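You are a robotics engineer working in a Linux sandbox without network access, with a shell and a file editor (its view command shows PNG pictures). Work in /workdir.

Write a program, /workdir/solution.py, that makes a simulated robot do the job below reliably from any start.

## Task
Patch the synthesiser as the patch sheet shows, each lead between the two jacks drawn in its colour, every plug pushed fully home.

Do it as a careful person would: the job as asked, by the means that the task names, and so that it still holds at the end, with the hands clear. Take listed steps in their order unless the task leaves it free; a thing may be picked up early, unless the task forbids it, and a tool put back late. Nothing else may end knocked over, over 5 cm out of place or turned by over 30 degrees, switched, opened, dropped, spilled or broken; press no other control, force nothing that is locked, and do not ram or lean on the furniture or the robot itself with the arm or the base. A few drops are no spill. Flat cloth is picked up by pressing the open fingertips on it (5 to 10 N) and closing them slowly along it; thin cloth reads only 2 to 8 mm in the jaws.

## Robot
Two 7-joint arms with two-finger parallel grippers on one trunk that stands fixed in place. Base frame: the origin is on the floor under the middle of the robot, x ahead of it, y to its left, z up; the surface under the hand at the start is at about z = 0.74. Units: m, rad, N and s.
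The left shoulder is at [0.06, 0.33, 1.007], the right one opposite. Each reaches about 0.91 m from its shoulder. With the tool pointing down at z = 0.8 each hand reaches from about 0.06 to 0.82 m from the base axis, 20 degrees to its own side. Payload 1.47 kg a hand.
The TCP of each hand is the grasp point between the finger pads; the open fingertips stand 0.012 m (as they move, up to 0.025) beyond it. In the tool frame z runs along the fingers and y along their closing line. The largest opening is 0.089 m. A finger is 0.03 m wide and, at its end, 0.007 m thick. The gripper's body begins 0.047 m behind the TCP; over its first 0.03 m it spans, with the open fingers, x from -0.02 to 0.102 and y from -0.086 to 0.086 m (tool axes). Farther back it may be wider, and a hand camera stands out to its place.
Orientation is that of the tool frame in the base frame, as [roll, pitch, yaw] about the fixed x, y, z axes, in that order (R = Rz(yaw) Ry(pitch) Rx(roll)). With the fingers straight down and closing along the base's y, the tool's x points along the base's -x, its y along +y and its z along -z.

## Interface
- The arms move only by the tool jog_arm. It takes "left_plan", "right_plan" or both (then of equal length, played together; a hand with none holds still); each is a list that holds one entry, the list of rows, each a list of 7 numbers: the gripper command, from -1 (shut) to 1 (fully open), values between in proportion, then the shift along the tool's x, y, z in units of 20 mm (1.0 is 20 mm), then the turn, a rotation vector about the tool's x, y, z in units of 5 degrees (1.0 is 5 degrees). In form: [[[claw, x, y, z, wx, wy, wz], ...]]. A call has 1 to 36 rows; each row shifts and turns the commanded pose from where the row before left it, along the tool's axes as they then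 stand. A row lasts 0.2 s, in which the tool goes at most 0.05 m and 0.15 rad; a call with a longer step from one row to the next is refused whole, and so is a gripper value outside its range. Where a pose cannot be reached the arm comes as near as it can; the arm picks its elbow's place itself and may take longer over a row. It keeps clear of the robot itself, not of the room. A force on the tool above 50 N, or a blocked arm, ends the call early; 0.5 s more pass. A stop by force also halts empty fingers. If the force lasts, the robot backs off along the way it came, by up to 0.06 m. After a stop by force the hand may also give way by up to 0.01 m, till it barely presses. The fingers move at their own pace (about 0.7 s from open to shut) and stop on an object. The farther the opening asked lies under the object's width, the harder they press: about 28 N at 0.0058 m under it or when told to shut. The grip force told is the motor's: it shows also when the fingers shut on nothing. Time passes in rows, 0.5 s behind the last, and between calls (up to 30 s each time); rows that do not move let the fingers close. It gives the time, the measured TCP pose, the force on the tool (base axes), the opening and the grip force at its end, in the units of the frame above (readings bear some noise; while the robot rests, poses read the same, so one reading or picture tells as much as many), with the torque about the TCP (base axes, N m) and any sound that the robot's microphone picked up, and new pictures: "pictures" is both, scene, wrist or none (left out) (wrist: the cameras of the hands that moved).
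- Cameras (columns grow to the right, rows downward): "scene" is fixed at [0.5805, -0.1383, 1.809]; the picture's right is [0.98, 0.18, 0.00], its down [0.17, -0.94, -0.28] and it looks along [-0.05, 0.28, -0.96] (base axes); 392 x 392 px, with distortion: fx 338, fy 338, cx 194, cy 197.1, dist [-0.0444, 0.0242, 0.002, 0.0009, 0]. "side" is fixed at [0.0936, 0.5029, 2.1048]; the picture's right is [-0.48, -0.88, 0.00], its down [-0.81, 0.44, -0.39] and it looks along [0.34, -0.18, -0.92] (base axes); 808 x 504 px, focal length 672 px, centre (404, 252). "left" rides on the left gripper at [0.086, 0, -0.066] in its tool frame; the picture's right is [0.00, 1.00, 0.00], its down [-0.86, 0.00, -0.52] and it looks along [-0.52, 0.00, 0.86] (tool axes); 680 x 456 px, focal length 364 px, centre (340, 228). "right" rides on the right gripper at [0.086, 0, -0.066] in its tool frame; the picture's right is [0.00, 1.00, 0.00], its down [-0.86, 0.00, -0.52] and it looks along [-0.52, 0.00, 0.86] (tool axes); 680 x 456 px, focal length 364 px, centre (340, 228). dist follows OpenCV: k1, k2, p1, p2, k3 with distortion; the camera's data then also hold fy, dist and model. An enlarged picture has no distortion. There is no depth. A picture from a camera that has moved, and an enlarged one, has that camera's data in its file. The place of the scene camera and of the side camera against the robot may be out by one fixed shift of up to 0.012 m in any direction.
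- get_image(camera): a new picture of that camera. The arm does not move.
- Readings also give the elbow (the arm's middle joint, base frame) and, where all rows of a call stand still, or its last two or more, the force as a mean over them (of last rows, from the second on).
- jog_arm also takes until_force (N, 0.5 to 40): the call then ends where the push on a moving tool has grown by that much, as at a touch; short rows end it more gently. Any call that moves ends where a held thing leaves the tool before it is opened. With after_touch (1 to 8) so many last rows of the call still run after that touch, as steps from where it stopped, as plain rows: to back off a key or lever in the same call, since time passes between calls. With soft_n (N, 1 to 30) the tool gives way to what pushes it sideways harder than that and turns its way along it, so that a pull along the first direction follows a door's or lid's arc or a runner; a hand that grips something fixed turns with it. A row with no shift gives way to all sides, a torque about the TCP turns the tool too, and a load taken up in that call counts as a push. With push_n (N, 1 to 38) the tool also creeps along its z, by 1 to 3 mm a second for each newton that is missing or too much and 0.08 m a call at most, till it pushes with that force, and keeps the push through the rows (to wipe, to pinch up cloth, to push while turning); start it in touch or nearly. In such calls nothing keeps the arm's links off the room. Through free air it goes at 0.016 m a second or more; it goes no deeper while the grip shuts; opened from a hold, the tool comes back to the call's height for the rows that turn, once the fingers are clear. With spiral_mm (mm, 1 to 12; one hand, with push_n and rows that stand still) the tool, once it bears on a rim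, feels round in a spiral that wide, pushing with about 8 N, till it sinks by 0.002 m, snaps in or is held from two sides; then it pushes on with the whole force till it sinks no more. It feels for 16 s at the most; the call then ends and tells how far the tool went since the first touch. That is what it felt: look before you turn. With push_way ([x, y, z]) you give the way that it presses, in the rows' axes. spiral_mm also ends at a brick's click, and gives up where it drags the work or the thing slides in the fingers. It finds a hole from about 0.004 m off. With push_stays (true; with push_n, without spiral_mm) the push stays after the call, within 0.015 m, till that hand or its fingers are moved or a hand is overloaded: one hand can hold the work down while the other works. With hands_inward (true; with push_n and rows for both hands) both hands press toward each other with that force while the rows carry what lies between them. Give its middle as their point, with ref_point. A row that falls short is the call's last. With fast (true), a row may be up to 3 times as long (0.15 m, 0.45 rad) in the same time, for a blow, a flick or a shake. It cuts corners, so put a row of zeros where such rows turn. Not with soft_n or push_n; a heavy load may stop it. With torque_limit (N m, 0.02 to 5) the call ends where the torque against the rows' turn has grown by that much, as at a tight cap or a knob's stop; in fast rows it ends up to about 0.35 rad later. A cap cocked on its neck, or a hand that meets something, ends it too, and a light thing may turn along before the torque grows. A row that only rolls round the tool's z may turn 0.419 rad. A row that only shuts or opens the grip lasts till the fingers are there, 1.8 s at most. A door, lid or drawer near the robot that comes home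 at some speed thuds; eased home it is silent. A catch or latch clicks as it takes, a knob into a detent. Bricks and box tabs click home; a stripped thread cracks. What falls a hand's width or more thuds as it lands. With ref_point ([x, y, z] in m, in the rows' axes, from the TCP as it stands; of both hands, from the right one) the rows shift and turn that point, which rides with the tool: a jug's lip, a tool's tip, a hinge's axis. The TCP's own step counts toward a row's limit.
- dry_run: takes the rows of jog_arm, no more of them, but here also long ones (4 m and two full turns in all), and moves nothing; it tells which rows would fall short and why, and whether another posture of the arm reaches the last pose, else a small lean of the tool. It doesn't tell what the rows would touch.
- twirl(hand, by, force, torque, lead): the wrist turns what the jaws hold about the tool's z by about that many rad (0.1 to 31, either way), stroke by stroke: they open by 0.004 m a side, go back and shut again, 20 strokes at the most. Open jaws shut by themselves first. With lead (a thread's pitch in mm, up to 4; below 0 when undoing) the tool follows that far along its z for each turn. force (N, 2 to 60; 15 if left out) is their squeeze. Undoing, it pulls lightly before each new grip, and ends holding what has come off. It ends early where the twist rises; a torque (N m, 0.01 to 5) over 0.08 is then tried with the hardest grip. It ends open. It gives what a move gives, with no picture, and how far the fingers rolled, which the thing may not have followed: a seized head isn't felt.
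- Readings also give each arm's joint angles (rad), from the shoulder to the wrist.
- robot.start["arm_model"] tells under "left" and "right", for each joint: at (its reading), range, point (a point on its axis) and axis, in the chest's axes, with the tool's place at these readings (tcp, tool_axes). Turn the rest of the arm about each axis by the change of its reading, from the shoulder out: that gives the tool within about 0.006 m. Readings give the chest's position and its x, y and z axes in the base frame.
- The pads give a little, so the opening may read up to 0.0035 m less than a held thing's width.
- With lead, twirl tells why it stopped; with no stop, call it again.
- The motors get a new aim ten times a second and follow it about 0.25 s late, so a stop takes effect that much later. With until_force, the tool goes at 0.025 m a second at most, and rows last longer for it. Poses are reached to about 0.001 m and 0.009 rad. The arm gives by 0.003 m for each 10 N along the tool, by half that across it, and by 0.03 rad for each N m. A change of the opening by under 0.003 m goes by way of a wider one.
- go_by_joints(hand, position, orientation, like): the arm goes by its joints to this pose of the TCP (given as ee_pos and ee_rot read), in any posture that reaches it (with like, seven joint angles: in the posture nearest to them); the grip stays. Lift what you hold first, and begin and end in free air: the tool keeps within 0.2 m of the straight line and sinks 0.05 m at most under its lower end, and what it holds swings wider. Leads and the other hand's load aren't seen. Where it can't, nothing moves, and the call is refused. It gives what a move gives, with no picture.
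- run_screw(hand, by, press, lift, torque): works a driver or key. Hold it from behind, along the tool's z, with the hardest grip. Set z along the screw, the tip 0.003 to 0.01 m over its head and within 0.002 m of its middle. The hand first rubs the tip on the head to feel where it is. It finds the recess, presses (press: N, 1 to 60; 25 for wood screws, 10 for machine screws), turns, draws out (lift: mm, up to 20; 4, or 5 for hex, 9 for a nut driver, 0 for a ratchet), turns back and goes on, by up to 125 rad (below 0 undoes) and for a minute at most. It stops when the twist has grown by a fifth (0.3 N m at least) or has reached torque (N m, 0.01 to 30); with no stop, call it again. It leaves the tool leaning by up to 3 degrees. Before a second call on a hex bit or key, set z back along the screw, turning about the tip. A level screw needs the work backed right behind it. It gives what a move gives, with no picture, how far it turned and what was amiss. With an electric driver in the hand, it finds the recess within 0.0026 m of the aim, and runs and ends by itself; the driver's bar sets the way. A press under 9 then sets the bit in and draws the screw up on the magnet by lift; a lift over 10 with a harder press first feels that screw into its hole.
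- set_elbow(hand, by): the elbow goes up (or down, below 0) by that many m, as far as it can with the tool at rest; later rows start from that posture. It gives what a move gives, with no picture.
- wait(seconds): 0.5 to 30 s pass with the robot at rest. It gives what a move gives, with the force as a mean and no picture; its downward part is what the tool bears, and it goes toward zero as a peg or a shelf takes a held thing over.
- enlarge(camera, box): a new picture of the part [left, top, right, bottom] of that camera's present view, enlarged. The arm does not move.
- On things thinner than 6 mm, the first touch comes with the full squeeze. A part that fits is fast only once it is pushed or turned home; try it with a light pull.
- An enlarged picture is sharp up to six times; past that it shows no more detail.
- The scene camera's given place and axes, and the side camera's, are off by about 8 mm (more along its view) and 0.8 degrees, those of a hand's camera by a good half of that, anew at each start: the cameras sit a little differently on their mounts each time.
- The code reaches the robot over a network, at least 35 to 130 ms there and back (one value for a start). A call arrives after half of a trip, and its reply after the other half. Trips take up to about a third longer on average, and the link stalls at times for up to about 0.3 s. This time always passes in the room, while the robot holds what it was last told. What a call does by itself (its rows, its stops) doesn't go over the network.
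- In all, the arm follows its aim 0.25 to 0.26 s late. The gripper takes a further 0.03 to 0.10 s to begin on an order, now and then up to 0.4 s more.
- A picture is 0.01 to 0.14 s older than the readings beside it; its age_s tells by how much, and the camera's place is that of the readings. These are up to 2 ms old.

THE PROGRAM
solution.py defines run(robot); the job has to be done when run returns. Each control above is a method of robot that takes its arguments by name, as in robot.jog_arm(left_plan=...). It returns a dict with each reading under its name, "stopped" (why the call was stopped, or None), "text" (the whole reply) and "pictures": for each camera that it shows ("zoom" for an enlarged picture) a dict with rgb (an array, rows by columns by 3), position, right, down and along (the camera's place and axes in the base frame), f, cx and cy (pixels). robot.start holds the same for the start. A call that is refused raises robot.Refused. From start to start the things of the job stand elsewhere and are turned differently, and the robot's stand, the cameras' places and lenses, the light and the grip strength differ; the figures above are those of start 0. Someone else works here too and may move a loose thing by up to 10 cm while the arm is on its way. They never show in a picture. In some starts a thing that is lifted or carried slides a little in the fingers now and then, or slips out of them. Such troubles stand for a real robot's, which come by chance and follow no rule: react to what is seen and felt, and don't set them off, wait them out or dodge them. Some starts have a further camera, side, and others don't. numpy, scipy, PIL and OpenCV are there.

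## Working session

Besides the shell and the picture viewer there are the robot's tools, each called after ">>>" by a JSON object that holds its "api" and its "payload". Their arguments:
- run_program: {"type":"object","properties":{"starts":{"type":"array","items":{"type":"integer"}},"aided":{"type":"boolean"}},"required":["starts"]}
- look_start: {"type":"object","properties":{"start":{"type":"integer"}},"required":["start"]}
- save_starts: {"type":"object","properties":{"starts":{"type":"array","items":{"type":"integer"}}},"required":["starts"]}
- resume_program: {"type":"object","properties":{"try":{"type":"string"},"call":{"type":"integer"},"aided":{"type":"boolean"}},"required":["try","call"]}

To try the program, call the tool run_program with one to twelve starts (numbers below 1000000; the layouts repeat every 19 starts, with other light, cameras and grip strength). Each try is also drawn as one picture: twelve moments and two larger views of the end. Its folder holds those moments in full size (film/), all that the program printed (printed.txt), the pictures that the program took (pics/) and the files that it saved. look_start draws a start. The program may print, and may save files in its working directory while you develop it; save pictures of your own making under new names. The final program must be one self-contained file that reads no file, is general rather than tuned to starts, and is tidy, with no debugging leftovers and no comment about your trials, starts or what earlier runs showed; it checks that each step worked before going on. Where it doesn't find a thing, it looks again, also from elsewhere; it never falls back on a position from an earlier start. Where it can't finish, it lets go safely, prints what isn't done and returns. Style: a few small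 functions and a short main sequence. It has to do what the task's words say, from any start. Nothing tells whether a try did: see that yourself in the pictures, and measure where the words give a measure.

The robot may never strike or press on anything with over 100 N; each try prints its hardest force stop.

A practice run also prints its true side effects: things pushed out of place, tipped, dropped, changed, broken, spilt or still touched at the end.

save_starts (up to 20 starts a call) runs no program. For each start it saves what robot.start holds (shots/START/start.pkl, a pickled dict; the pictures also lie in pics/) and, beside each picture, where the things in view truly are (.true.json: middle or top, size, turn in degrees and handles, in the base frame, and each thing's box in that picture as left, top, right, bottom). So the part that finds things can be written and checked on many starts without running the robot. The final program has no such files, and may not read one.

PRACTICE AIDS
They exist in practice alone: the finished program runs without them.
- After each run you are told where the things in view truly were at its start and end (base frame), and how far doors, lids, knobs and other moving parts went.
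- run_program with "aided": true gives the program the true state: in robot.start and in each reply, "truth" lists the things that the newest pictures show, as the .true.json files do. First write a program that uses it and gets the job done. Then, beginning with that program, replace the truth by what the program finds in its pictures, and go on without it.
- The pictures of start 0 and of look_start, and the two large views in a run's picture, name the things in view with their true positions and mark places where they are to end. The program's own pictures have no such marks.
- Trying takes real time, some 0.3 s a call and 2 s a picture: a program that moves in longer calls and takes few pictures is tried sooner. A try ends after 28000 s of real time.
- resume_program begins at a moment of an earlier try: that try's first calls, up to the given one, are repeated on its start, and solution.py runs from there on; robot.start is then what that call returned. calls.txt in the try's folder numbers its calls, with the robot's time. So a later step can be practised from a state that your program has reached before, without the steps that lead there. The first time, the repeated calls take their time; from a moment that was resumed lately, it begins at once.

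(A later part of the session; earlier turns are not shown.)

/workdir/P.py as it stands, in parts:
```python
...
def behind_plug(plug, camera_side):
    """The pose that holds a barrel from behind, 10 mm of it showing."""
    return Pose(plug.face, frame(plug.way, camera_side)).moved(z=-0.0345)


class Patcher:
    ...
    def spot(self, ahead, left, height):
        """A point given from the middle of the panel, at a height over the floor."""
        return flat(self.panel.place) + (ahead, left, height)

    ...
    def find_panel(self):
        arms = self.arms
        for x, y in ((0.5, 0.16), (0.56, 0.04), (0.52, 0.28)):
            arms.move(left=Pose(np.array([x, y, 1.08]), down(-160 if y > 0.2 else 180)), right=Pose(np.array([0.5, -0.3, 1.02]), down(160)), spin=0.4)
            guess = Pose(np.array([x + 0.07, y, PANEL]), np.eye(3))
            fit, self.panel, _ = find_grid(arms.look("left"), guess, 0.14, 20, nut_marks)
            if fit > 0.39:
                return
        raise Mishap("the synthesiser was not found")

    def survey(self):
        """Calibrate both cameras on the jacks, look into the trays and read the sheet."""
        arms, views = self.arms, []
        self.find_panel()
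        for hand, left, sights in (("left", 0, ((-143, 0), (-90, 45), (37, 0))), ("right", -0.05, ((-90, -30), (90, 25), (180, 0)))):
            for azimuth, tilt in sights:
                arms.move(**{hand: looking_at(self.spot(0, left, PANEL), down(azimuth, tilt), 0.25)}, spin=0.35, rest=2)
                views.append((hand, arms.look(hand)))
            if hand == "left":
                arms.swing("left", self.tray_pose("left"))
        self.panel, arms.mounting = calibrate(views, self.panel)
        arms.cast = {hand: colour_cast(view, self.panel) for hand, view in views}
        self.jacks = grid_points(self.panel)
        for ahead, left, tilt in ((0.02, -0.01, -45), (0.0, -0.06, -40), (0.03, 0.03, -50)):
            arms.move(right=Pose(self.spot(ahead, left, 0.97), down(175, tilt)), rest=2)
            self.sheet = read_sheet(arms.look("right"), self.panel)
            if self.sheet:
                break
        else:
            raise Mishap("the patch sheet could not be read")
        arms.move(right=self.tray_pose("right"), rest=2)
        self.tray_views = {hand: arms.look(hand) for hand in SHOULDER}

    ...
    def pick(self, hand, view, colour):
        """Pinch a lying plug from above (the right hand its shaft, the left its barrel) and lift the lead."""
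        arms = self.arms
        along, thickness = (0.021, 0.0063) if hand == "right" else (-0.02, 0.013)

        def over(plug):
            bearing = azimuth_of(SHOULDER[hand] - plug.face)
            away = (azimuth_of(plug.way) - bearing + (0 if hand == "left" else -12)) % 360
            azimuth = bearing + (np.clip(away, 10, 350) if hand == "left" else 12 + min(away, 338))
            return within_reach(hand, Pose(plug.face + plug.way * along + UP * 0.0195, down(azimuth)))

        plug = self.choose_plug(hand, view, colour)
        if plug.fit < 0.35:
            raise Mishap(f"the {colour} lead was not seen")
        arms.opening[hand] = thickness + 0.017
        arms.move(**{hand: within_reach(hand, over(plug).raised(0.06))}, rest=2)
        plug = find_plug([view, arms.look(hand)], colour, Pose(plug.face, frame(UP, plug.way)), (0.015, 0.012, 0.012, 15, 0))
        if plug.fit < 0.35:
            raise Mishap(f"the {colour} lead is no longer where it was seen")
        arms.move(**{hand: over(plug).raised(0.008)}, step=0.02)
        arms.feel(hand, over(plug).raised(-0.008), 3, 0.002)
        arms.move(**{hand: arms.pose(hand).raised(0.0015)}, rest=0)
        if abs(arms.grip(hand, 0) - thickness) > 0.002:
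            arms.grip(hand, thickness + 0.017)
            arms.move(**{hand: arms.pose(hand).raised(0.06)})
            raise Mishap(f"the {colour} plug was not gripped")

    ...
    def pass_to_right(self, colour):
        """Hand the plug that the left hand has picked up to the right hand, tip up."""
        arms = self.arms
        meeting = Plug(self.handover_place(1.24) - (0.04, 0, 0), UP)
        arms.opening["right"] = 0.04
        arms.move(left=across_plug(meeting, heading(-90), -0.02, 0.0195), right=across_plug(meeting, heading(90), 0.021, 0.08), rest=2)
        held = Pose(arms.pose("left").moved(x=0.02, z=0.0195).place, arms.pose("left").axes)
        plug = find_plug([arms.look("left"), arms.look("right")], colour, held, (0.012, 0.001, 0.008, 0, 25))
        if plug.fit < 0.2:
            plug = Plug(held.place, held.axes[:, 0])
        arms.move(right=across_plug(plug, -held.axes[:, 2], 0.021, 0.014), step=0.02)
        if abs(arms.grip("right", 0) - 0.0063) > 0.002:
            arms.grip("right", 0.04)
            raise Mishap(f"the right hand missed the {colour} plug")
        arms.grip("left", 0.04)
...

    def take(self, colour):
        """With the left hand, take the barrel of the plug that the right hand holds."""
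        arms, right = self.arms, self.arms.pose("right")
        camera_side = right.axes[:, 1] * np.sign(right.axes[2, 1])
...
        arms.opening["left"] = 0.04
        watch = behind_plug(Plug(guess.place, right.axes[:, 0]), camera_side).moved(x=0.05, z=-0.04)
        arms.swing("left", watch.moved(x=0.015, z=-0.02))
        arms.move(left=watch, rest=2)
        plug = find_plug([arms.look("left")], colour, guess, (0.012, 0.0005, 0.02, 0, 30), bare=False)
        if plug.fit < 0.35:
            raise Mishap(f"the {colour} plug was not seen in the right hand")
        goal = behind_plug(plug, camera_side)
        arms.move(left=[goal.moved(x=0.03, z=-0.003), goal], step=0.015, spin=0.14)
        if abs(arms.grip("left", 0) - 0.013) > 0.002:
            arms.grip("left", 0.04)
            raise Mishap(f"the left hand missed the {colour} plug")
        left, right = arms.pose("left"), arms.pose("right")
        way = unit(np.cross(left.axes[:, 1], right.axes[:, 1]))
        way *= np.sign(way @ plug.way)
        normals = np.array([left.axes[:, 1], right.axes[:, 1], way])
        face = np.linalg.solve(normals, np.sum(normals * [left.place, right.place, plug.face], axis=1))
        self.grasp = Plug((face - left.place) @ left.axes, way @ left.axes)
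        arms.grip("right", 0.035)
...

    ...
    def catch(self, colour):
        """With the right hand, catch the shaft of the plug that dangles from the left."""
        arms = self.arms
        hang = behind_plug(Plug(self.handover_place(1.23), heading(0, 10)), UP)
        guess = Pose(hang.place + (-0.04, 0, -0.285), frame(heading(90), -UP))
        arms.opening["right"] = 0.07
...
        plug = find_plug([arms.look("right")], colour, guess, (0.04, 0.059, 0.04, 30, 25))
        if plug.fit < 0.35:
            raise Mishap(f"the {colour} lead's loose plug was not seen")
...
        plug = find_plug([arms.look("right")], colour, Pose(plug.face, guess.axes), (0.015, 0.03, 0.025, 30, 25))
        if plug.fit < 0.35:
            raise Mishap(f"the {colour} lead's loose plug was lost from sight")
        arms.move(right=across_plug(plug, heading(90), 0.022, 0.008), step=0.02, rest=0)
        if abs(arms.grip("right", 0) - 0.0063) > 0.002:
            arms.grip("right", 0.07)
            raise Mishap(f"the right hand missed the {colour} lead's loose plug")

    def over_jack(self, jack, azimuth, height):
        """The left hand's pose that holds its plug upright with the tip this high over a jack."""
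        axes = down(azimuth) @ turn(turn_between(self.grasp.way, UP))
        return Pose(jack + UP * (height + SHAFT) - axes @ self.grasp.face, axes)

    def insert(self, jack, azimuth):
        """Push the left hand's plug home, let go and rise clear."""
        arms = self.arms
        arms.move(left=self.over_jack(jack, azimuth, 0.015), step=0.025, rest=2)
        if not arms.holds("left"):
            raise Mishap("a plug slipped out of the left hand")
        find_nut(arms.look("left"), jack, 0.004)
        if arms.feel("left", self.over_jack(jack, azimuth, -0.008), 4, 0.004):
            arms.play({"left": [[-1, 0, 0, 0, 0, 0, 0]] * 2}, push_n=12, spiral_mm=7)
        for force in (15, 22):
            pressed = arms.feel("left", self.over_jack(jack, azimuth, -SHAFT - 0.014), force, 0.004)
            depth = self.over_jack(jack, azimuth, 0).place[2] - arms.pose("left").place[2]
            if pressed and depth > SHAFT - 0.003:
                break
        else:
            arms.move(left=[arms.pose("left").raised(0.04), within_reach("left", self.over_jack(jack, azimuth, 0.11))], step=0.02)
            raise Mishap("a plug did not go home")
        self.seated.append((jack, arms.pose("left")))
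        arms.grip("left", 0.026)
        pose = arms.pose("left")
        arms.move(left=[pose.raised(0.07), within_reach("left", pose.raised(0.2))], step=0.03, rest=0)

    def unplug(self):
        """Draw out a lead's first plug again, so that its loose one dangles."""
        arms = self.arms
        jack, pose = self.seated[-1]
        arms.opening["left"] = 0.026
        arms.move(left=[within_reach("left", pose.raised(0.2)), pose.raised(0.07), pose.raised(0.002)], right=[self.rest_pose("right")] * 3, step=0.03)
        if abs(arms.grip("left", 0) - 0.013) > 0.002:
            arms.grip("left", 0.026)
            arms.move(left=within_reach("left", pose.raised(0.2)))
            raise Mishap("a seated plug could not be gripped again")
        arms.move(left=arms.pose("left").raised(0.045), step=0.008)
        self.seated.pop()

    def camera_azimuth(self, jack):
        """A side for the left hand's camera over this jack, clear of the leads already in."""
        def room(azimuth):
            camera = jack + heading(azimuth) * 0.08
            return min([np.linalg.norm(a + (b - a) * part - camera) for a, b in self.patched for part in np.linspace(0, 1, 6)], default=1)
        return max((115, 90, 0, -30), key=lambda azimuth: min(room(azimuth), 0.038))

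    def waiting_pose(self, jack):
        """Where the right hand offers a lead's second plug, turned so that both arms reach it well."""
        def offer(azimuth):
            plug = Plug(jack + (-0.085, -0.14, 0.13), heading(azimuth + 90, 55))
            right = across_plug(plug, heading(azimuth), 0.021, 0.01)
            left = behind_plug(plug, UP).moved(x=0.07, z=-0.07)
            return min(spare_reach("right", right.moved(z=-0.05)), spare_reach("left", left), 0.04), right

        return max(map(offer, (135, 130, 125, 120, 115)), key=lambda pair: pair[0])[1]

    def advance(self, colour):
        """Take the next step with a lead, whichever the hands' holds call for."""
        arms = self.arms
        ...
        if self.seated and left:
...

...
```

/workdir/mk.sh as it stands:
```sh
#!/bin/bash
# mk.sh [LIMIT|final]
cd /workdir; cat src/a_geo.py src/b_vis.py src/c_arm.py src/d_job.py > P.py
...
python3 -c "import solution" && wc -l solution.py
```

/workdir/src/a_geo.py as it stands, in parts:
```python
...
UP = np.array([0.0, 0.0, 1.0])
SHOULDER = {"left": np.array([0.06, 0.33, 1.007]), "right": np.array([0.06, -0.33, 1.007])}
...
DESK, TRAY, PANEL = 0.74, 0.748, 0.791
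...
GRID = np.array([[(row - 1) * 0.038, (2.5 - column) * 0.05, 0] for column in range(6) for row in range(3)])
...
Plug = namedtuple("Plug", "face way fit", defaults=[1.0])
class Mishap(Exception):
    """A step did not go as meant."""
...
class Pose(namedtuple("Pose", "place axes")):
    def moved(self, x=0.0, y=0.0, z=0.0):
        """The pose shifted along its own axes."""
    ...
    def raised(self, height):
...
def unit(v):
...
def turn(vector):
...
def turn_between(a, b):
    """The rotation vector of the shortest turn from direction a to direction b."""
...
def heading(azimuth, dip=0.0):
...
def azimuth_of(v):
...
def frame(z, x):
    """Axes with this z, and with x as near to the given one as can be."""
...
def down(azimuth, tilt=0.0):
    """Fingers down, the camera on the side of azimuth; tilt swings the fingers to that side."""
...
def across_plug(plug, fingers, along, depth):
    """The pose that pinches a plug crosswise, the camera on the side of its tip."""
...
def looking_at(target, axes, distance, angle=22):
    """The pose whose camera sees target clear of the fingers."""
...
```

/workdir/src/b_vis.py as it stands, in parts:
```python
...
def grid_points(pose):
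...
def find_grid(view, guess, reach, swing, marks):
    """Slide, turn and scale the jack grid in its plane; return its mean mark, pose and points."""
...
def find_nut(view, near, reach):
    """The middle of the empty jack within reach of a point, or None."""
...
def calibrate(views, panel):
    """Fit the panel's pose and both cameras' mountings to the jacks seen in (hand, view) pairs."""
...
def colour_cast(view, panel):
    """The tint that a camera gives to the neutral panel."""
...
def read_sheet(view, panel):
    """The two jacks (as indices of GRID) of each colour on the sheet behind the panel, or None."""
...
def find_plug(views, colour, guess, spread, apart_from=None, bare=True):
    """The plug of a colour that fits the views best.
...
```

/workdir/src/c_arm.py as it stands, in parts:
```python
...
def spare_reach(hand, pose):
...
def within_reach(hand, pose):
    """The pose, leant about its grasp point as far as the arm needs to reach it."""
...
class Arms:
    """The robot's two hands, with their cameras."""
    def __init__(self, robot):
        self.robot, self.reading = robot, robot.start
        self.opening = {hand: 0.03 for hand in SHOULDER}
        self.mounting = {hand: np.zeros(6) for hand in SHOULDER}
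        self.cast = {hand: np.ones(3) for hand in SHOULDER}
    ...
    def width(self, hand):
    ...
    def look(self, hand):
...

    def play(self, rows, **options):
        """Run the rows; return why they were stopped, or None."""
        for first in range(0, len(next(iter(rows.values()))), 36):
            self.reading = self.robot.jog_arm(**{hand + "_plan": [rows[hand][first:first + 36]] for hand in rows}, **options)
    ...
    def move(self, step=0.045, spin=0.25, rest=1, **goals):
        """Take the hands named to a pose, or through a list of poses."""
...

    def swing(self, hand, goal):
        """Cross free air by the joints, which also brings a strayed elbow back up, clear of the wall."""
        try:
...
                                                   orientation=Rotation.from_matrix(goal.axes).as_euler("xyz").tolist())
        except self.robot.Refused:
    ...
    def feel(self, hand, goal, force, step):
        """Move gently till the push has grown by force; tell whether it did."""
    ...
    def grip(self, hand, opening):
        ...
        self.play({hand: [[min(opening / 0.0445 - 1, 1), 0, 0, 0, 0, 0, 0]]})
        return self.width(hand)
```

```bash
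cd /workdir && cat > src/d_job.py <<'E'


# The job

def flat(point):
    return np.array([point[0], point[1], 0.0])


def behind_plug(plug, camera_side):
    """The pose that holds a barrel from behind, 10 mm of it showing."""
    return Pose(plug.face, frame(plug.way, camera_side)).moved(z=-0.0345)


def over_lying_plug(hand, plug):
    """The pose that pinches a lying plug (the right hand its shaft, the left its barrel), short of the wrist's stops."""
    bearing = azimuth_of(SHOULDER[hand] - plug.face)
    along, dead_angle = (0.021, 12) if hand == "right" else (-0.02, 10)
    azimuth = bearing + np.clip((azimuth_of(plug.way) - bearing) % 360, dead_angle, 360 - dead_angle)
    return within_reach(hand, Pose(plug.face + plug.way * along + UP * 0.0195, down(azimuth)))


def lying_plug(view, colour, apart_from=None):
    sight = view.axes @ (0, -0.15, 1)
    middle = view.place - sight * (view.place[2] - TRAY - 0.025) / sight[2]
    return find_plug([view], colour, Pose(middle, np.eye(3)), (0.22, 0.22, 0.03, 180, 10), apart_from)


class Patcher:
    def __init__(self, robot):
        self.arms = Arms(robot)
        self.panel = self.jacks = self.sheet = self.grasp = None
        self.tray_views, self.patched, self.seated = {}, [], []

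    def spot(self, ahead, left, height):
        """A point given from the middle of the panel, at a height over the floor."""
        return flat(self.panel.place) + (ahead, left, height)

    def rest_pose(self, hand):
        if hand == "left":
            return Pose(self.spot(-0.03, 0.02, 1.08), down(-30))
        return Pose(self.spot(-0.02, -0.42, 1.02), down(120))

    def lookouts(self, hand):
        """Poses from which a hand sees its tray, and then the rest of its side of the desk."""
        sights = {"left": ((0.03, 0.25, -90, 0.27), (-0.03, 0.0, -150, 0.38), (0.05, 0.1, 0, 0.38)),
                  "right": ((0.07, -0.35, 165, 0.27), (0.0, -0.22, 90, 0.33), (0.12, -0.35, -30, 0.33))}
        return [within_reach(hand, looking_at(self.spot(ahead, left, TRAY), down(azimuth), distance))
                for ahead, left, azimuth, distance in sights[hand]]

    def handover_place(self, height):
        place = self.spot(0.09, -0.27, height)
        return np.array([min(place[0], 0.68), place[1], height])

    def find_panel(self):
        arms = self.arms
        for x, y in ((0.5, 0.16), (0.56, 0.04), (0.52, 0.28)):
            arms.move(left=Pose(np.array([x, y, 1.08]), down(-160 if y > 0.2 else 180)), right=Pose(np.array([0.5, -0.3, 1.02]), down(160)), spin=0.4)
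            guess = Pose(np.array([x + 0.07, y, PANEL]), np.eye(3))
            fit, self.panel, _ = find_grid(arms.look("left"), guess, 0.14, 20, nut_marks)
            if fit > 0.39:
                return
        raise Mishap("the synthesiser was not found")

    def survey(self):
        """Calibrate both cameras on the jacks, look into the trays and read the sheet."""
        arms, views = self.arms, []
        self.find_panel()
        for hand, left, sights in (("left", 0, ((-143, 0), (-90, 45), (37, 0))), ("right", -0.05, ((-90, -30), (90, 25), (180, 0)))):
            for azimuth, tilt in sights:
                arms.move(**{hand: looking_at(self.spot(0, left, PANEL), down(azimuth, tilt), 0.25)}, spin=0.35, rest=2)
                views.append((hand, arms.look(hand)))
            if hand == "left":
                arms.swing("left", self.lookouts("left")[0])
        self.panel, arms.mounting = calibrate(views, self.panel)
        arms.cast = {hand: colour_cast(view, self.panel) for hand, view in views}
        self.jacks = grid_points(self.panel)
        for ahead, left, tilt in ((0.02, -0.01, -45), (0.0, -0.06, -40), (0.03, 0.03, -50)):
            arms.move(right=Pose(self.spot(ahead, left, 0.97), down(175, tilt)), rest=2)
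            self.sheet = read_sheet(arms.look("right"), self.panel)
            if self.sheet:
                break
        else:
            raise Mishap("the patch sheet could not be read")
        arms.move(right=self.lookouts("right")[0], rest=2)
        self.tray_views = {hand: arms.look(hand) for hand in SHOULDER}

    def rise(self):
        """Lift low hands clear of the desk and the leads, unless a lead ties them down."""
        arms = self.arms
        tied = len(self.seated) + arms.holds("left") + arms.holds("right") > 1
        for hand in SHOULDER:
            pose, holds = arms.pose(hand), arms.holds(hand)
            lift = (1.14 if holds else 1.01) - pose.place[2]
            if lift > 0.04 and not (tied and holds):
                back = pose if holds else pose.moved(z=-0.04)
                arms.move(**{hand: [within_reach(hand, back), within_reach(hand, Pose(flat(back.place) + UP * (pose.place[2] + lift), pose.axes))]}, rest=0)

    def search(self, colour):
        """Look for a lying lead, first where it was last seen; return the hand that saw it, its view and the better plug."""
        arms = self.arms
        hands = sorted(SHOULDER, key=lambda hand: -lying_plug(self.tray_views[hand], colour).fit)
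        for poses in zip(*map(self.lookouts, hands)):
            for hand, other, pose in zip(hands, hands[::-1], poses):
                self.rise()
                arms.swing(other, self.rest_pose(other))
                arms.swing(hand, within_reach(hand, Pose(flat(pose.place) + UP * max(pose.place[2], 1.02), pose.axes)))
                arms.move(**{hand: pose}, rest=2)
                view = arms.look(hand)
                first = lying_plug(view, colour)
                if first.fit > 0.45:
                    second = lying_plug(view, colour, first)
                    on_right = np.cross(second.face - first.face, first.way)[2] > 0
                    return hand, view, first if second.fit < 0.45 or on_right == (hand == "right") else second
        raise Mishap(f"the {colour} lead was not found")

    def fetch(self, colour):
        """Pick a lead up by one plug and carry it towards the place where the hands meet."""
        arms = self.arms
        hand, view, plug = self.search(colour)
        thickness = SHAFT_WIDTH if hand == "right" else BARREL_WIDTH
        arms.opening[hand] = thickness + 0.017
        arms.move(**{hand: within_reach(hand, over_lying_plug(hand, plug).raised(0.06))}, rest=2)
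        plug = find_plug([view, arms.look(hand)], colour, Pose(plug.face, frame(UP, plug.way)), (0.018, 0.015, 0.025, 15, 15))
        if plug.fit < 0.42:
            raise Mishap(f"the {colour} lead is no longer where it was seen")
        goal = over_lying_plug(hand, plug)
        arms.move(**{hand: goal.raised(0.01)}, step=0.02)
        arms.feel(hand, goal.raised(-0.008), 3, 0.003)
        arms.move(**{hand: arms.pose(hand).raised(0.0015)}, rest=0)
        if not arms.pinch(hand, thickness):
            raise Mishap(f"the {colour} plug was not gripped")
        pose = arms.pose(hand)
        lift = [within_reach(hand, pose.raised(0.12)), within_reach(hand, pose.raised(0.33))]
        if hand == "left":
            self.grasp = None
            lift[1] = Pose(lift[1].place, frame(heading(0, 45), heading(-90)))
            lift += [Pose(self.spot(0.04, 0.16, 1.3), frame(heading(-25, 35), heading(-90, -45))), Pose(self.spot(0.04, -0.2, 1.32), down(-70, 90))]
        arms.move(**{hand: lift})

    def pinch_shaft(self, goal):
        """Close the right hand on a shaft, trying again nearer its tip if the barrel was caught."""
        for nearer in (0, 0.009, 0.018):
            self.arms.move(right=goal.moved(x=nearer), step=0.02, rest=0)
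            if self.arms.pinch("right", SHAFT_WIDTH):
                return
            if self.arms.pinched < SHAFT_WIDTH:
                break
        raise Mishap("the right hand missed a plug's shaft")

    def pass_to_right(self, colour):
        """Hand the plug that the left hand has picked up to the right hand, tip up."""
        arms = self.arms
        meeting = Plug(self.handover_place(1.24) - (0.04, 0, 0), UP)
        arms.opening["right"] = 0.04
        arms.move(left=across_plug(meeting, heading(-90), -0.02, 0.0195), right=across_plug(meeting, heading(90), 0.021, 0.08), rest=2)
        held = arms.pose("left").moved(x=0.02, z=0.0195)
        plug = find_plug([arms.look("left"), arms.look("right")], colour, held, (0.014, 0.001, 0.012, 0, 35))
        if plug.fit < 0.25:
            plug = Plug(held.place, held.axes[:, 0])
        self.pinch_shaft(across_plug(plug, -held.axes[:, 2], 0.021, 0.014))
        arms.grip("left", 0.04)
        arms.move(left=[arms.pose("left").moved(z=-0.1), Pose(self.spot(-0.03, -0.05, 1.12), down(-70, 10))])

    def present(self):
        self.rise()
        self.arms.move(right=across_plug(Plug(self.handover_place(1.16), heading(0, 20)), heading(90), 0.021, 0.014), spin=0.2)

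    def take(self, colour):
        """With the left hand, take the barrel of the plug that the right hand holds."""
        arms, right = self.arms, self.arms.pose("right")
        camera_side = right.axes[:, 1] * np.sign(right.axes[2, 1])
        guess = right.moved(x=-0.021, z=0.012)
        arms.opening["left"] = 0.04
        watch = behind_plug(Plug(guess.place, right.axes[:, 0]), camera_side).moved(x=0.05, z=-0.04)
        arms.swing("left", watch.moved(x=0.015, z=-0.02))
        arms.move(left=watch, rest=2)
        plug = find_plug([arms.look("left")], colour, guess, (0.014, 0.0005, 0.022, 0, 40), bare=False)
        if plug.fit < 0.4:
            raise Mishap(f"the {colour} plug was not seen in the right hand")
        goal = behind_plug(plug, camera_side)
        arms.move(left=[goal.moved(x=0.03, z=-0.003), goal], step=0.015, spin=0.14)
        if not arms.pinch("left", BARREL_WIDTH):
            arms.move(left=[goal.moved(x=0.03, z=-0.003), watch], rest=0)
            raise Mishap(f"the left hand missed the {colour} plug")
        left, right = arms.pose("left"), arms.pose("right")
        way = unit(np.cross(left.axes[:, 1], right.axes[:, 1]))
        way *= np.sign(way @ plug.way)
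        normals = np.array([left.axes[:, 1], right.axes[:, 1], way])
        face = np.linalg.solve(normals, np.sum(normals * [left.place, right.place, plug.face], axis=1))
        self.grasp = Plug((face - left.place) @ left.axes, way @ left.axes)
        arms.grip("right", 0.035)
        arms.move(right=within_reach("right", arms.pose("right").moved(z=-0.055)), rest=0)

    def catch(self, colour):
        """With the right hand, catch the shaft of the plug that dangles from the left."""
        arms = self.arms
        hang = behind_plug(Plug(self.handover_place(1.23), heading(0, 10)), UP)
        guess = Pose(hang.place + (-0.04, 0, -0.28), frame(heading(90), -UP))
        if np.linalg.norm(arms.pose("left").place - hang.place) > 0.12:
            self.rise()
            arms.swing("right", self.rest_pose("right"))
        arms.opening["right"] = 0.07
        arms.move(left=hang, right=guess.moved(x=0.021, z=-0.09), rest=4)
        plug = find_plug([arms.look("right")], colour, guess, (0.04, 0.059, 0.04, 30, 25))
        if plug.fit < 0.4:
            raise Mishap(f"the {colour} lead's loose plug was not seen")
        arms.move(right=across_plug(Plug(plug.face, -UP), heading(90), 0.022, 0.05), rest=2)
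        plug = find_plug([arms.look("right")], colour, Pose(plug.face, guess.axes), (0.02, 0.04, 0.03, 30, 25))
        if plug.fit < 0.4:
            raise Mishap(f"the {colour} lead's loose plug was lost from sight")
        self.pinch_shaft(across_plug(plug, heading(90), 0.024, 0.01))

    def over_jack(self, jack, azimuth, height):
        """The left hand's pose that holds its plug upright with the tip this high over a jack."""
        axes = down(azimuth) @ turn(turn_between(self.grasp.way, UP))
        return Pose(jack + UP * (height + SHAFT) - axes @ self.grasp.face, axes)

    def insert(self, jack, azimuth):
        """Push the left hand's plug in till it snaps home, let go and rise clear."""
        arms = self.arms
        arms.move(left=self.over_jack(jack, azimuth, 0.015), step=0.025, rest=2)
        if not arms.holds("left") or not (self.seated or arms.holds("right")):
            raise Mishap("a plug slipped out on the way to its jack")
        find_nut(arms.look("left"), jack, 0.004)
        arms.move(left=self.over_jack(jack, azimuth, 0.003), step=0.006, rest=0)
        arms.heard.clear()
        arms.push("left", push_n=26, spiral_mm=7)
        if "snap" not in arms.heard and arms.pose("left").place[2] < self.over_jack(jack, azimuth, -0.01).place[2]:
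            arms.push("left", push_n=36)
        if "snap" not in arms.heard:
            arms.move(left=[arms.pose("left").raised(0.04), within_reach("left", self.over_jack(jack, azimuth, 0.11))], step=0.02)
            raise Mishap("a plug did not go home")
        self.seated.append((jack, self.over_jack(jack, azimuth, -SHAFT)))
        arms.grip("left", 0.026)
        pose = arms.pose("left")
        arms.move(left=[pose.raised(0.07), within_reach("left", pose.raised(0.2))], step=0.03, rest=0)

    def unplug(self):
        """Draw out a lead's first plug again, so that its loose one dangles."""
        arms = self.arms
        jack, pose = self.seated[-1]
        self.rise()
        arms.swing("right", self.rest_pose("right"))
        arms.swing("left", within_reach("left", pose.raised(0.2)))
        arms.opening["left"] = 0.026
        arms.move(left=[pose.raised(0.07), pose], step=0.025)
        if not arms.pinch("left", BARREL_WIDTH):
            raise Mishap("a seated plug could not be gripped again")
        pose = arms.pose("left")
        self.grasp = Plug((jack - pose.place) @ pose.axes, -UP @ pose.axes)
        self.seated.pop()
        arms.move(left=pose.raised(0.05), step=0.008)

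    def camera_azimuth(self, jack):
        """A side for the left hand's camera over this jack, clear of the leads already in."""
        def room(azimuth):
            camera = jack + heading(azimuth) * 0.08
            return min([np.linalg.norm(a + (b - a) * part - camera) for a, b in self.patched for part in np.linspace(0, 1, 6)], default=1)
        return max((115, 90, 0, -30), key=lambda azimuth: min(room(azimuth), 0.038))

    def waiting_pose(self, jack):
        """Where the right hand offers a lead's second plug, turned so that both arms reach it well."""
        def offer(azimuth):
            plug = Plug(jack + (-0.085, -0.14, 0.13), heading(azimuth + 90, 55))
            right = across_plug(plug, heading(azimuth), 0.021, 0.01)
            left = behind_plug(plug, UP).moved(x=0.07, z=-0.07)
            return min(spare_reach("right", right.moved(z=-0.05)), spare_reach("left", left), 0.04), right

        return max(map(offer, (135, 130, 125, 120, 115)), key=lambda pair: pair[0])[1]

    def advance(self, colour):
        """Take the next step with a lead, whichever the hands' holds call for."""
        arms = self.arms
        left, right = arms.holds("left"), arms.holds("right")
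        first, second = self.jacks[self.sheet[colour]]
        if self.seated and left:
            arms.move(left=within_reach("left", self.over_jack(second, -60, 0.11)), right=self.rest_pose("right"), step=0.04, rest=0)
            self.insert(second, -60)
        elif self.seated and right:
            self.take(colour)
        elif self.seated:
            self.unplug()
        elif left and not self.grasp:
            self.pass_to_right(colour)
        elif left and right:
            azimuth = self.camera_azimuth(first)
            arms.move(left=within_reach("left", self.over_jack(first, azimuth, 0.17)), right=self.waiting_pose(first), step=0.035, spin=0.18, rest=0)
            self.insert(first, azimuth)
        elif left:
            self.catch(colour)
        elif right:
            self.present()
            self.take(colour)
        else:
            self.fetch(colour)

    def let_go(self):
        """Set down whatever is held, and lift both hands clear."""
        arms = self.arms
        for hand in SHOULDER:
            if arms.holds(hand) and not self.seated and not (hand == "left" and arms.holds("right")):
                tray = self.lookouts(hand)[0]
                arms.move(**{hand: [within_reach(hand, Pose(flat(tray.place) + UP * height, tray.axes)) for height in (1.15, TRAY + 0.07)]})
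            arms.grip(hand, 0.03)
        self.rise()

    def patch_lead(self, colour):
        """Work at one lead till both its plugs are home; tell whether they are."""
        self.seated, mishaps = [], 0
        while len(self.seated) < 2:
            try:
                self.advance(colour)
            except Mishap as mishap:
                mishaps += 1
                if mishaps > 4:
                    print(f"The {colour} lead is not patched: {mishap}.")
                    self.let_go()
                    return False
        self.patched.append([jack for jack, _ in self.seated])
        return True


def lead_order(sheet):
    return sorted(sheet, key=lambda name: np.mean([k // 3 - 0.6 * (k % 3) for k in sheet[name]]))


def run(robot):
    patcher = Patcher(robot)
    patcher.survey()
    for colour in lead_order(patcher.sheet):
        patcher.patch_lead(colour)
E
python3 - <<'E'
import os; os.chdir('/workdir')
s=open('src/a_geo.py').read()
s=s.replace("SHAFT, BARREL, RADIUS = 0.030, 0.028, 0.0065","SHAFT, SHAFT_WIDTH, BARREL, BARREL_WIDTH = 0.030, 0.0063, 0.028, 0.013"); open('src/a_geo.py','w').write(s)
s=open('src/c_arm.py').read()
s=s.replace("self.robot, self.reading = robot, robot.start\n","self.robot, self.reading = robot, robot.start\n        self.heard, self.pinched = [], 0\n")
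s=s.replace('''**options)
            if self.reading["stopped"]:''','''**options)
            self.heard += [sound for sound in ("snap", "pop") if sound in str(self.reading.get("heard"))]
            if self.reading["stopped"]:''')
s=s.replace('''    def swing(self, hand, goal):
        """Cross free air by the joints, which also brings a strayed elbow back up, clear of the wall."""
        try:''','''    def swing(self, hand, goal):
        """Cross free air by the joints, which also brings a strayed elbow back up, clear of the wall."""
        if np.linalg.norm(self.pose(hand).place - goal.place) < 0.005 and abs(self.reading[hand + "_joint angles"][2]) < 0.4:
            return
        try:''')
s=s.replace('''        return self.width(hand)
''','''
    def pinch(self, hand, thickness):
        """Shut a hand and tell whether it holds something that thick; if not, open it again."""
        opening = self.opening[hand]
        self.grip(hand, 0)
        self.pinched = self.width(hand)
        if abs(self.pinched - thickness) > 0.002:
            self.grip(hand, opening)
        return self.holds(hand)

    def push(self, hand, **options):
        self.play({hand: [[-1, 0, 0, 0, 0, 0, 0]] * 3}, **options)
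''')
open('src/c_arm.py','w').write(s)
E
grep -n RADIUS src/*.py; ./mk.sh 9; tail -32 src/c_arm.py
```

```text
852 solution.py
                raise Mishap(f"the {hand} hand fell short of its goal")

    def swing(self, hand, goal):
        """Cross free air by the joints, which also brings a strayed elbow back up, clear of the wall."""
        if np.linalg.norm(self.pose(hand).place - goal.place) < 0.005 and abs(self.reading[hand + "_joint angles"][2]) < 0.4:
            return
        try:
            self.reading = self.robot.go_by_joints(hand=hand, position=goal.place.tolist(), like=posture(hand, goal).tolist(),
                                                   orientation=Rotation.from_matrix(goal.axes).as_euler("xyz").tolist())
        except self.robot.Refused:
            self.move(**{hand: goal})

    def feel(self, hand, goal, force, step):
        """Move gently till the push has grown by force; tell whether it did."""
        return bool(self.play(self.rows({hand: [goal]}, step, 0.1, 0), until_force=force))

    def grip(self, hand, opening):
        self.opening[hand] = opening
        self.play({hand: [[min(opening / 0.0445 - 1, 1), 0, 0, 0, 0, 0, 0]]})

    def pinch(self, hand, thickness):
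        """Shut a hand and tell whether it holds something that thick; if not, open it again."""
        opening = self.opening[hand]
        self.grip(hand, 0)
        self.pinched = self.width(hand)
        if abs(self.pinched - thickness) > 0.002:
            self.grip(hand, opening)
        return self.holds(hand)

    def push(self, hand, **options):
        self.play({hand: [[-1, 0, 0, 0, 0, 0, 0]] * 3}, **options)
```

```bash
cd /workdir && ls && cat mk.sh && wc -l src/*.py && cat src/a_geo.py
```

```text
P.py
cal5.pkl
e1.py
e2.py
e3.py
e4.py
el.py
ins.py
kin.py
lg.py
lib0.py
lib1.py
mk.sh
mont.py
ov.py
pics
redo.py
runs
shots
show.py
sm.py
solution.py
src
src_v1
start0
t1.py
t10.py
t11.py
t12.py
t13.py
t2.py
t3.py
t4.py
t5.py
t6.py
t7.py
t8.py
t9.py
tones.py
u.py
v
vis0.py
#!/bin/bash
# mk.sh [LIMIT|final]
cd /workdir; cat src/a_geo.py src/b_vis.py src/c_arm.py src/d_job.py > P.py
if [ "$1" = final ]; then cp P.py solution.py; else (cat P.py; sed "s/^_LIMIT=99/_LIMIT=${1:-99}/; s/^_ONLY=None/_ONLY='$2'/" src/z_dbg.py) > solution.py; fi
python3 -c "import solution" && wc -l solution.py
   87 src/a_geo.py
  224 src/b_vis.py
  135 src/c_arm.py
  331 src/d_job.py
   75 src/z_dbg.py
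  852 total
"""Patch the synthesiser as its patch sheet shows.

The plugs lie flat and must go in upright, so each one changes hands: the right
hand holds it across its metal shaft while the left takes the barrel from behind.
A plug is given by its face (the middle of the barrel's front) and its way (the
direction of its tip). Angles given by name are in degrees.
"""
from collections import namedtuple

import cv2
import numpy as np
from scipy.optimize import least_squares
from scipy.spatial.transform import Rotation

UP = np.array([0.0, 0.0, 1.0])
SHOULDER = {"left": np.array([0.06, 0.33, 1.007]), "right": np.array([0.06, -0.33, 1.007])}
CAMERA = np.array([0.086, 0.0, -0.066])
DESK, TRAY, PANEL = 0.74, 0.748, 0.791
SHAFT, SHAFT_WIDTH, BARREL, BARREL_WIDTH = 0.030, 0.0063, 0.028, 0.013
GRID = np.array([[(row - 1) * 0.038, (2.5 - column) * 0.05, 0] for column in range(6) for row in range(3)])
TONES = {"white": (1, 1, 0.97), "pink": (1, 0.62, 0.79), "red": (1, 0.27, 0.23), "orange": (1, 0.51, 0.16),
         "yellow": (1, 0.85, 0.18), "green": (0.36, 1, 0.48), "blue": (0.26, 0.51, 1), "purple": (0.72, 0.44, 1)}

Plug = namedtuple("Plug", "face way fit", defaults=[1.0])


class Mishap(Exception):
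    """A step did not go as meant."""


# Geometry

class Pose(namedtuple("Pose", "place axes")):
    def moved(self, x=0.0, y=0.0, z=0.0):
        """The pose shifted along its own axes."""
        return Pose(self.place + self.axes @ (x, y, z), self.axes)

    def raised(self, height):
        return Pose(self.place + UP * height, self.axes)


def unit(v):
    return v / np.maximum(np.linalg.norm(v, axis=-1, keepdims=True), 1e-9)


def turn(vector):
    return Rotation.from_rotvec(vector).as_matrix()


def turn_between(a, b):
    """The rotation vector of the shortest turn from direction a to direction b."""
    axis = np.cross(a, b)
    return unit(axis) * np.arctan2(np.linalg.norm(axis), a @ b)


def heading(azimuth, dip=0.0):
    a, d = np.radians([azimuth, dip])
    return np.array([np.cos(a) * np.cos(d), np.sin(a) * np.cos(d), -np.sin(d)])


def azimuth_of(v):
    return np.degrees(np.arctan2(v[1], v[0]))


def frame(z, x):
    """Axes with this z, and with x as near to the given one as can be."""
    z = unit(z)
    x = unit(x - z * (x @ z))
    return np.column_stack([x, np.cross(z, x), z])


def down(azimuth, tilt=0.0):
    """Fingers down, the camera on the side of azimuth; tilt swings the fingers to that side."""
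    return frame(heading(azimuth, 90 - tilt), heading(azimuth, -tilt))


def across_plug(plug, fingers, along, depth):
    """The pose that pinches a plug crosswise, the camera on the side of its tip."""
    axes = frame(fingers - plug.way * (fingers @ plug.way), plug.way)
    return Pose(plug.face, axes).moved(x=along, z=-depth)


def looking_at(target, axes, distance, angle=22):
    """The pose whose camera sees target clear of the fingers."""
    sight = np.array([-np.sin(np.radians(angle)), 0, np.cos(np.radians(angle))])
    return Pose(target - axes @ (CAMERA + distance * sight), axes)
```

```bash
cd /workdir && cat src/c_arm.py
```

```text
# Moving

def wrist_of(hand, pose):
    return pose.moved(z=-0.247).place - SHOULDER[hand]


def spare_reach(hand, pose):
    wrist = wrist_of(hand, pose)
    along = wrist @ pose.axes[:, 2]
    return 0.634 - np.hypot(along, np.sqrt(wrist @ wrist - along ** 2) - 0.076)


def within_reach(hand, pose):
    """The pose, leant about its grasp point as far as the arm needs to reach it."""
    for _ in range(30):
        if spare_reach(hand, pose) > 0:
            break
        pose = Pose(pose.place, turn(unit(np.cross(pose.axes[:, 2], wrist_of(hand, pose))) * 0.03) @ pose.axes)
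    return pose


def posture(hand, pose):
    """Roughly the joint angles in this pose with the elbow up; the last joint's stops lie near plus and minus pi."""
    bearing, side = azimuth_of(wrist_of(hand, pose)), 1 if hand == "right" else -1
    forearm = frame(heading(bearing, 20), -UP)
    fingers, bend = pose.axes[:, 2] @ forearm, np.cross(pose.axes[:, 2], forearm[:, 2]) @ pose.axes
    return np.array([side * np.radians(bearing), 0.3, 0, 1.5, side * np.arctan2(fingers[1], fingers[0]),
                     np.arccos(fingers[2]), side * np.arctan2(bend[0], bend[1])])


class Leg:
    """A straight move between two poses that rolls the way round which the wrist allows."""

    def __init__(self, hand, start, end, roll):
        self.start, self.shift = start, end.place - start.place
        self.swing = turn_between(start.axes[:, 2], end.axes[:, 2])
        self.twist = Rotation.from_matrix((turn(self.swing) @ start.axes).T @ end.axes).as_rotvec()[2]
        rolls = np.unwrap([roll] + [posture(hand, self.at(part))[6] for part in np.linspace(0, 1, 12)])
        excess = 2 * np.pi * np.round(rolls[-1] / (2 * np.pi))
        self.twist -= excess if hand == "right" else -excess
        self.end_roll = rolls[-1] - excess

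    def at(self, part):
        return Pose(self.start.place + self.shift * part, turn(self.swing * part) @ self.start.axes @ turn(UP * self.twist * part))

    def row_count(self, step, spin):
        return int(max(np.linalg.norm(self.shift) / step, np.hypot(np.linalg.norm(self.swing), self.twist) / spin)) + 1


class Arms:
    """The robot's two hands, with their cameras."""

    def __init__(self, robot):
        self.robot, self.reading = robot, robot.start
        self.heard, self.pinched = [], 0
        self.opening = {hand: 0.03 for hand in SHOULDER}
        self.mounting = {hand: np.zeros(6) for hand in SHOULDER}
        self.cast = {hand: np.ones(3) for hand in SHOULDER}

    def pose(self, hand):
        return Pose(np.array(self.reading[hand + "_ee_pos"]), Rotation.from_euler("xyz", self.reading[hand + "_ee_rot"]).as_matrix())

    def width(self, hand):
        return self.reading[hand + "_grip_width"]

    def holds(self, hand):
        return self.opening[hand] == 0 and self.width(hand) > 0.002

    def look(self, hand):
        return View(self.robot.get_image(camera=hand)["pictures"][hand], self.mounting[hand], self.cast[hand])

    def rows(self, goals, step, spin, rest):
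        """The rows that take each hand through its goals, in step with the other."""
        paths = {hand: [self.pose(hand)] for hand in goals}
        rolls = {hand: self.reading[hand + "_joint angles"][6] for hand in goals}
        for ends in zip(*goals.values()):
            legs = {hand: Leg(hand, paths[hand][-1], end, rolls[hand]) for hand, end in zip(goals, ends)}
            count = max(leg.row_count(step, spin) for leg in legs.values())
            for hand, leg in legs.items():
                paths[hand] += [leg.at((k + 1) / count) for k in range(count)]
                rolls[hand] = leg.end_roll
        return {hand: [[min(self.opening[hand] / 0.0445 - 1, 1), *((b.place - a.place) @ a.axes / 0.02).tolist(),
                        *(Rotation.from_matrix(a.axes.T @ b.axes).as_rotvec(degrees=True) / 5).tolist()]
                       for a, b in zip(path, path[1:] + path[-1:] * rest)] for hand, path in paths.items()}

    def play(self, rows, **options):
        """Run the rows; return why they were stopped, or None."""
        for first in range(0, len(next(iter(rows.values()))), 36):
            self.reading = self.robot.jog_arm(**{hand + "_plan": [rows[hand][first:first + 36]] for hand in rows}, **options)
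            self.heard += [sound for sound in ("snap", "pop") if sound in str(self.reading.get("heard"))]
            if self.reading["stopped"]:
                break
        return self.reading["stopped"]

    def move(self, step=0.045, spin=0.25, rest=1, **goals):
        """Take the hands named to a pose, or through a list of poses."""
        goals = {hand: goal if isinstance(goal, list) else [goal] for hand, goal in goals.items()}
        stopped = self.play(self.rows(goals, step, spin, rest), fast=spin > 0.145)
        if stopped:
            raise Mishap(f"a move was stopped: {stopped}")
        for hand, goal in goals.items():
            if np.linalg.norm(self.pose(hand).place - goal[-1].place) > 0.02:
                raise Mishap(f"the {hand} hand fell short of its goal")

    def swing(self, hand, goal):
        """Cross free air by the joints, which also brings a strayed elbow back up, clear of the wall."""
        if np.linalg.norm(self.pose(hand).place - goal.place) < 0.005 and abs(self.reading[hand + "_joint angles"][2]) < 0.4:
            return
        try:
            self.reading = self.robot.go_by_joints(hand=hand, position=goal.place.tolist(), like=posture(hand, goal).tolist(),
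                                                   orientation=Rotation.from_matrix(goal.axes).as_euler("xyz").tolist())
        except self.robot.Refused:
            self.move(**{hand: goal})

    def feel(self, hand, goal, force, step):
        """Move gently till the push has grown by force; tell whether it did."""
        return bool(self.play(self.rows({hand: [goal]}, step, 0.1, 0), until_force=force))

    def grip(self, hand, opening):
        self.opening[hand] = opening
        self.play({hand: [[min(opening / 0.0445 - 1, 1), 0, 0, 0, 0, 0, 0]]})

    def pinch(self, hand, thickness):
        """Shut a hand and tell whether it holds something that thick; if not, open it again."""
        opening = self.opening[hand]
        self.grip(hand, 0)
        self.pinched = self.width(hand)
        if abs(self.pinched - thickness) > 0.002:
            self.grip(hand, opening)
        return self.holds(hand)

    def push(self, hand, **options):
        self.play({hand: [[-1, 0, 0, 0, 0, 0, 0]] * 3}, **options)
```

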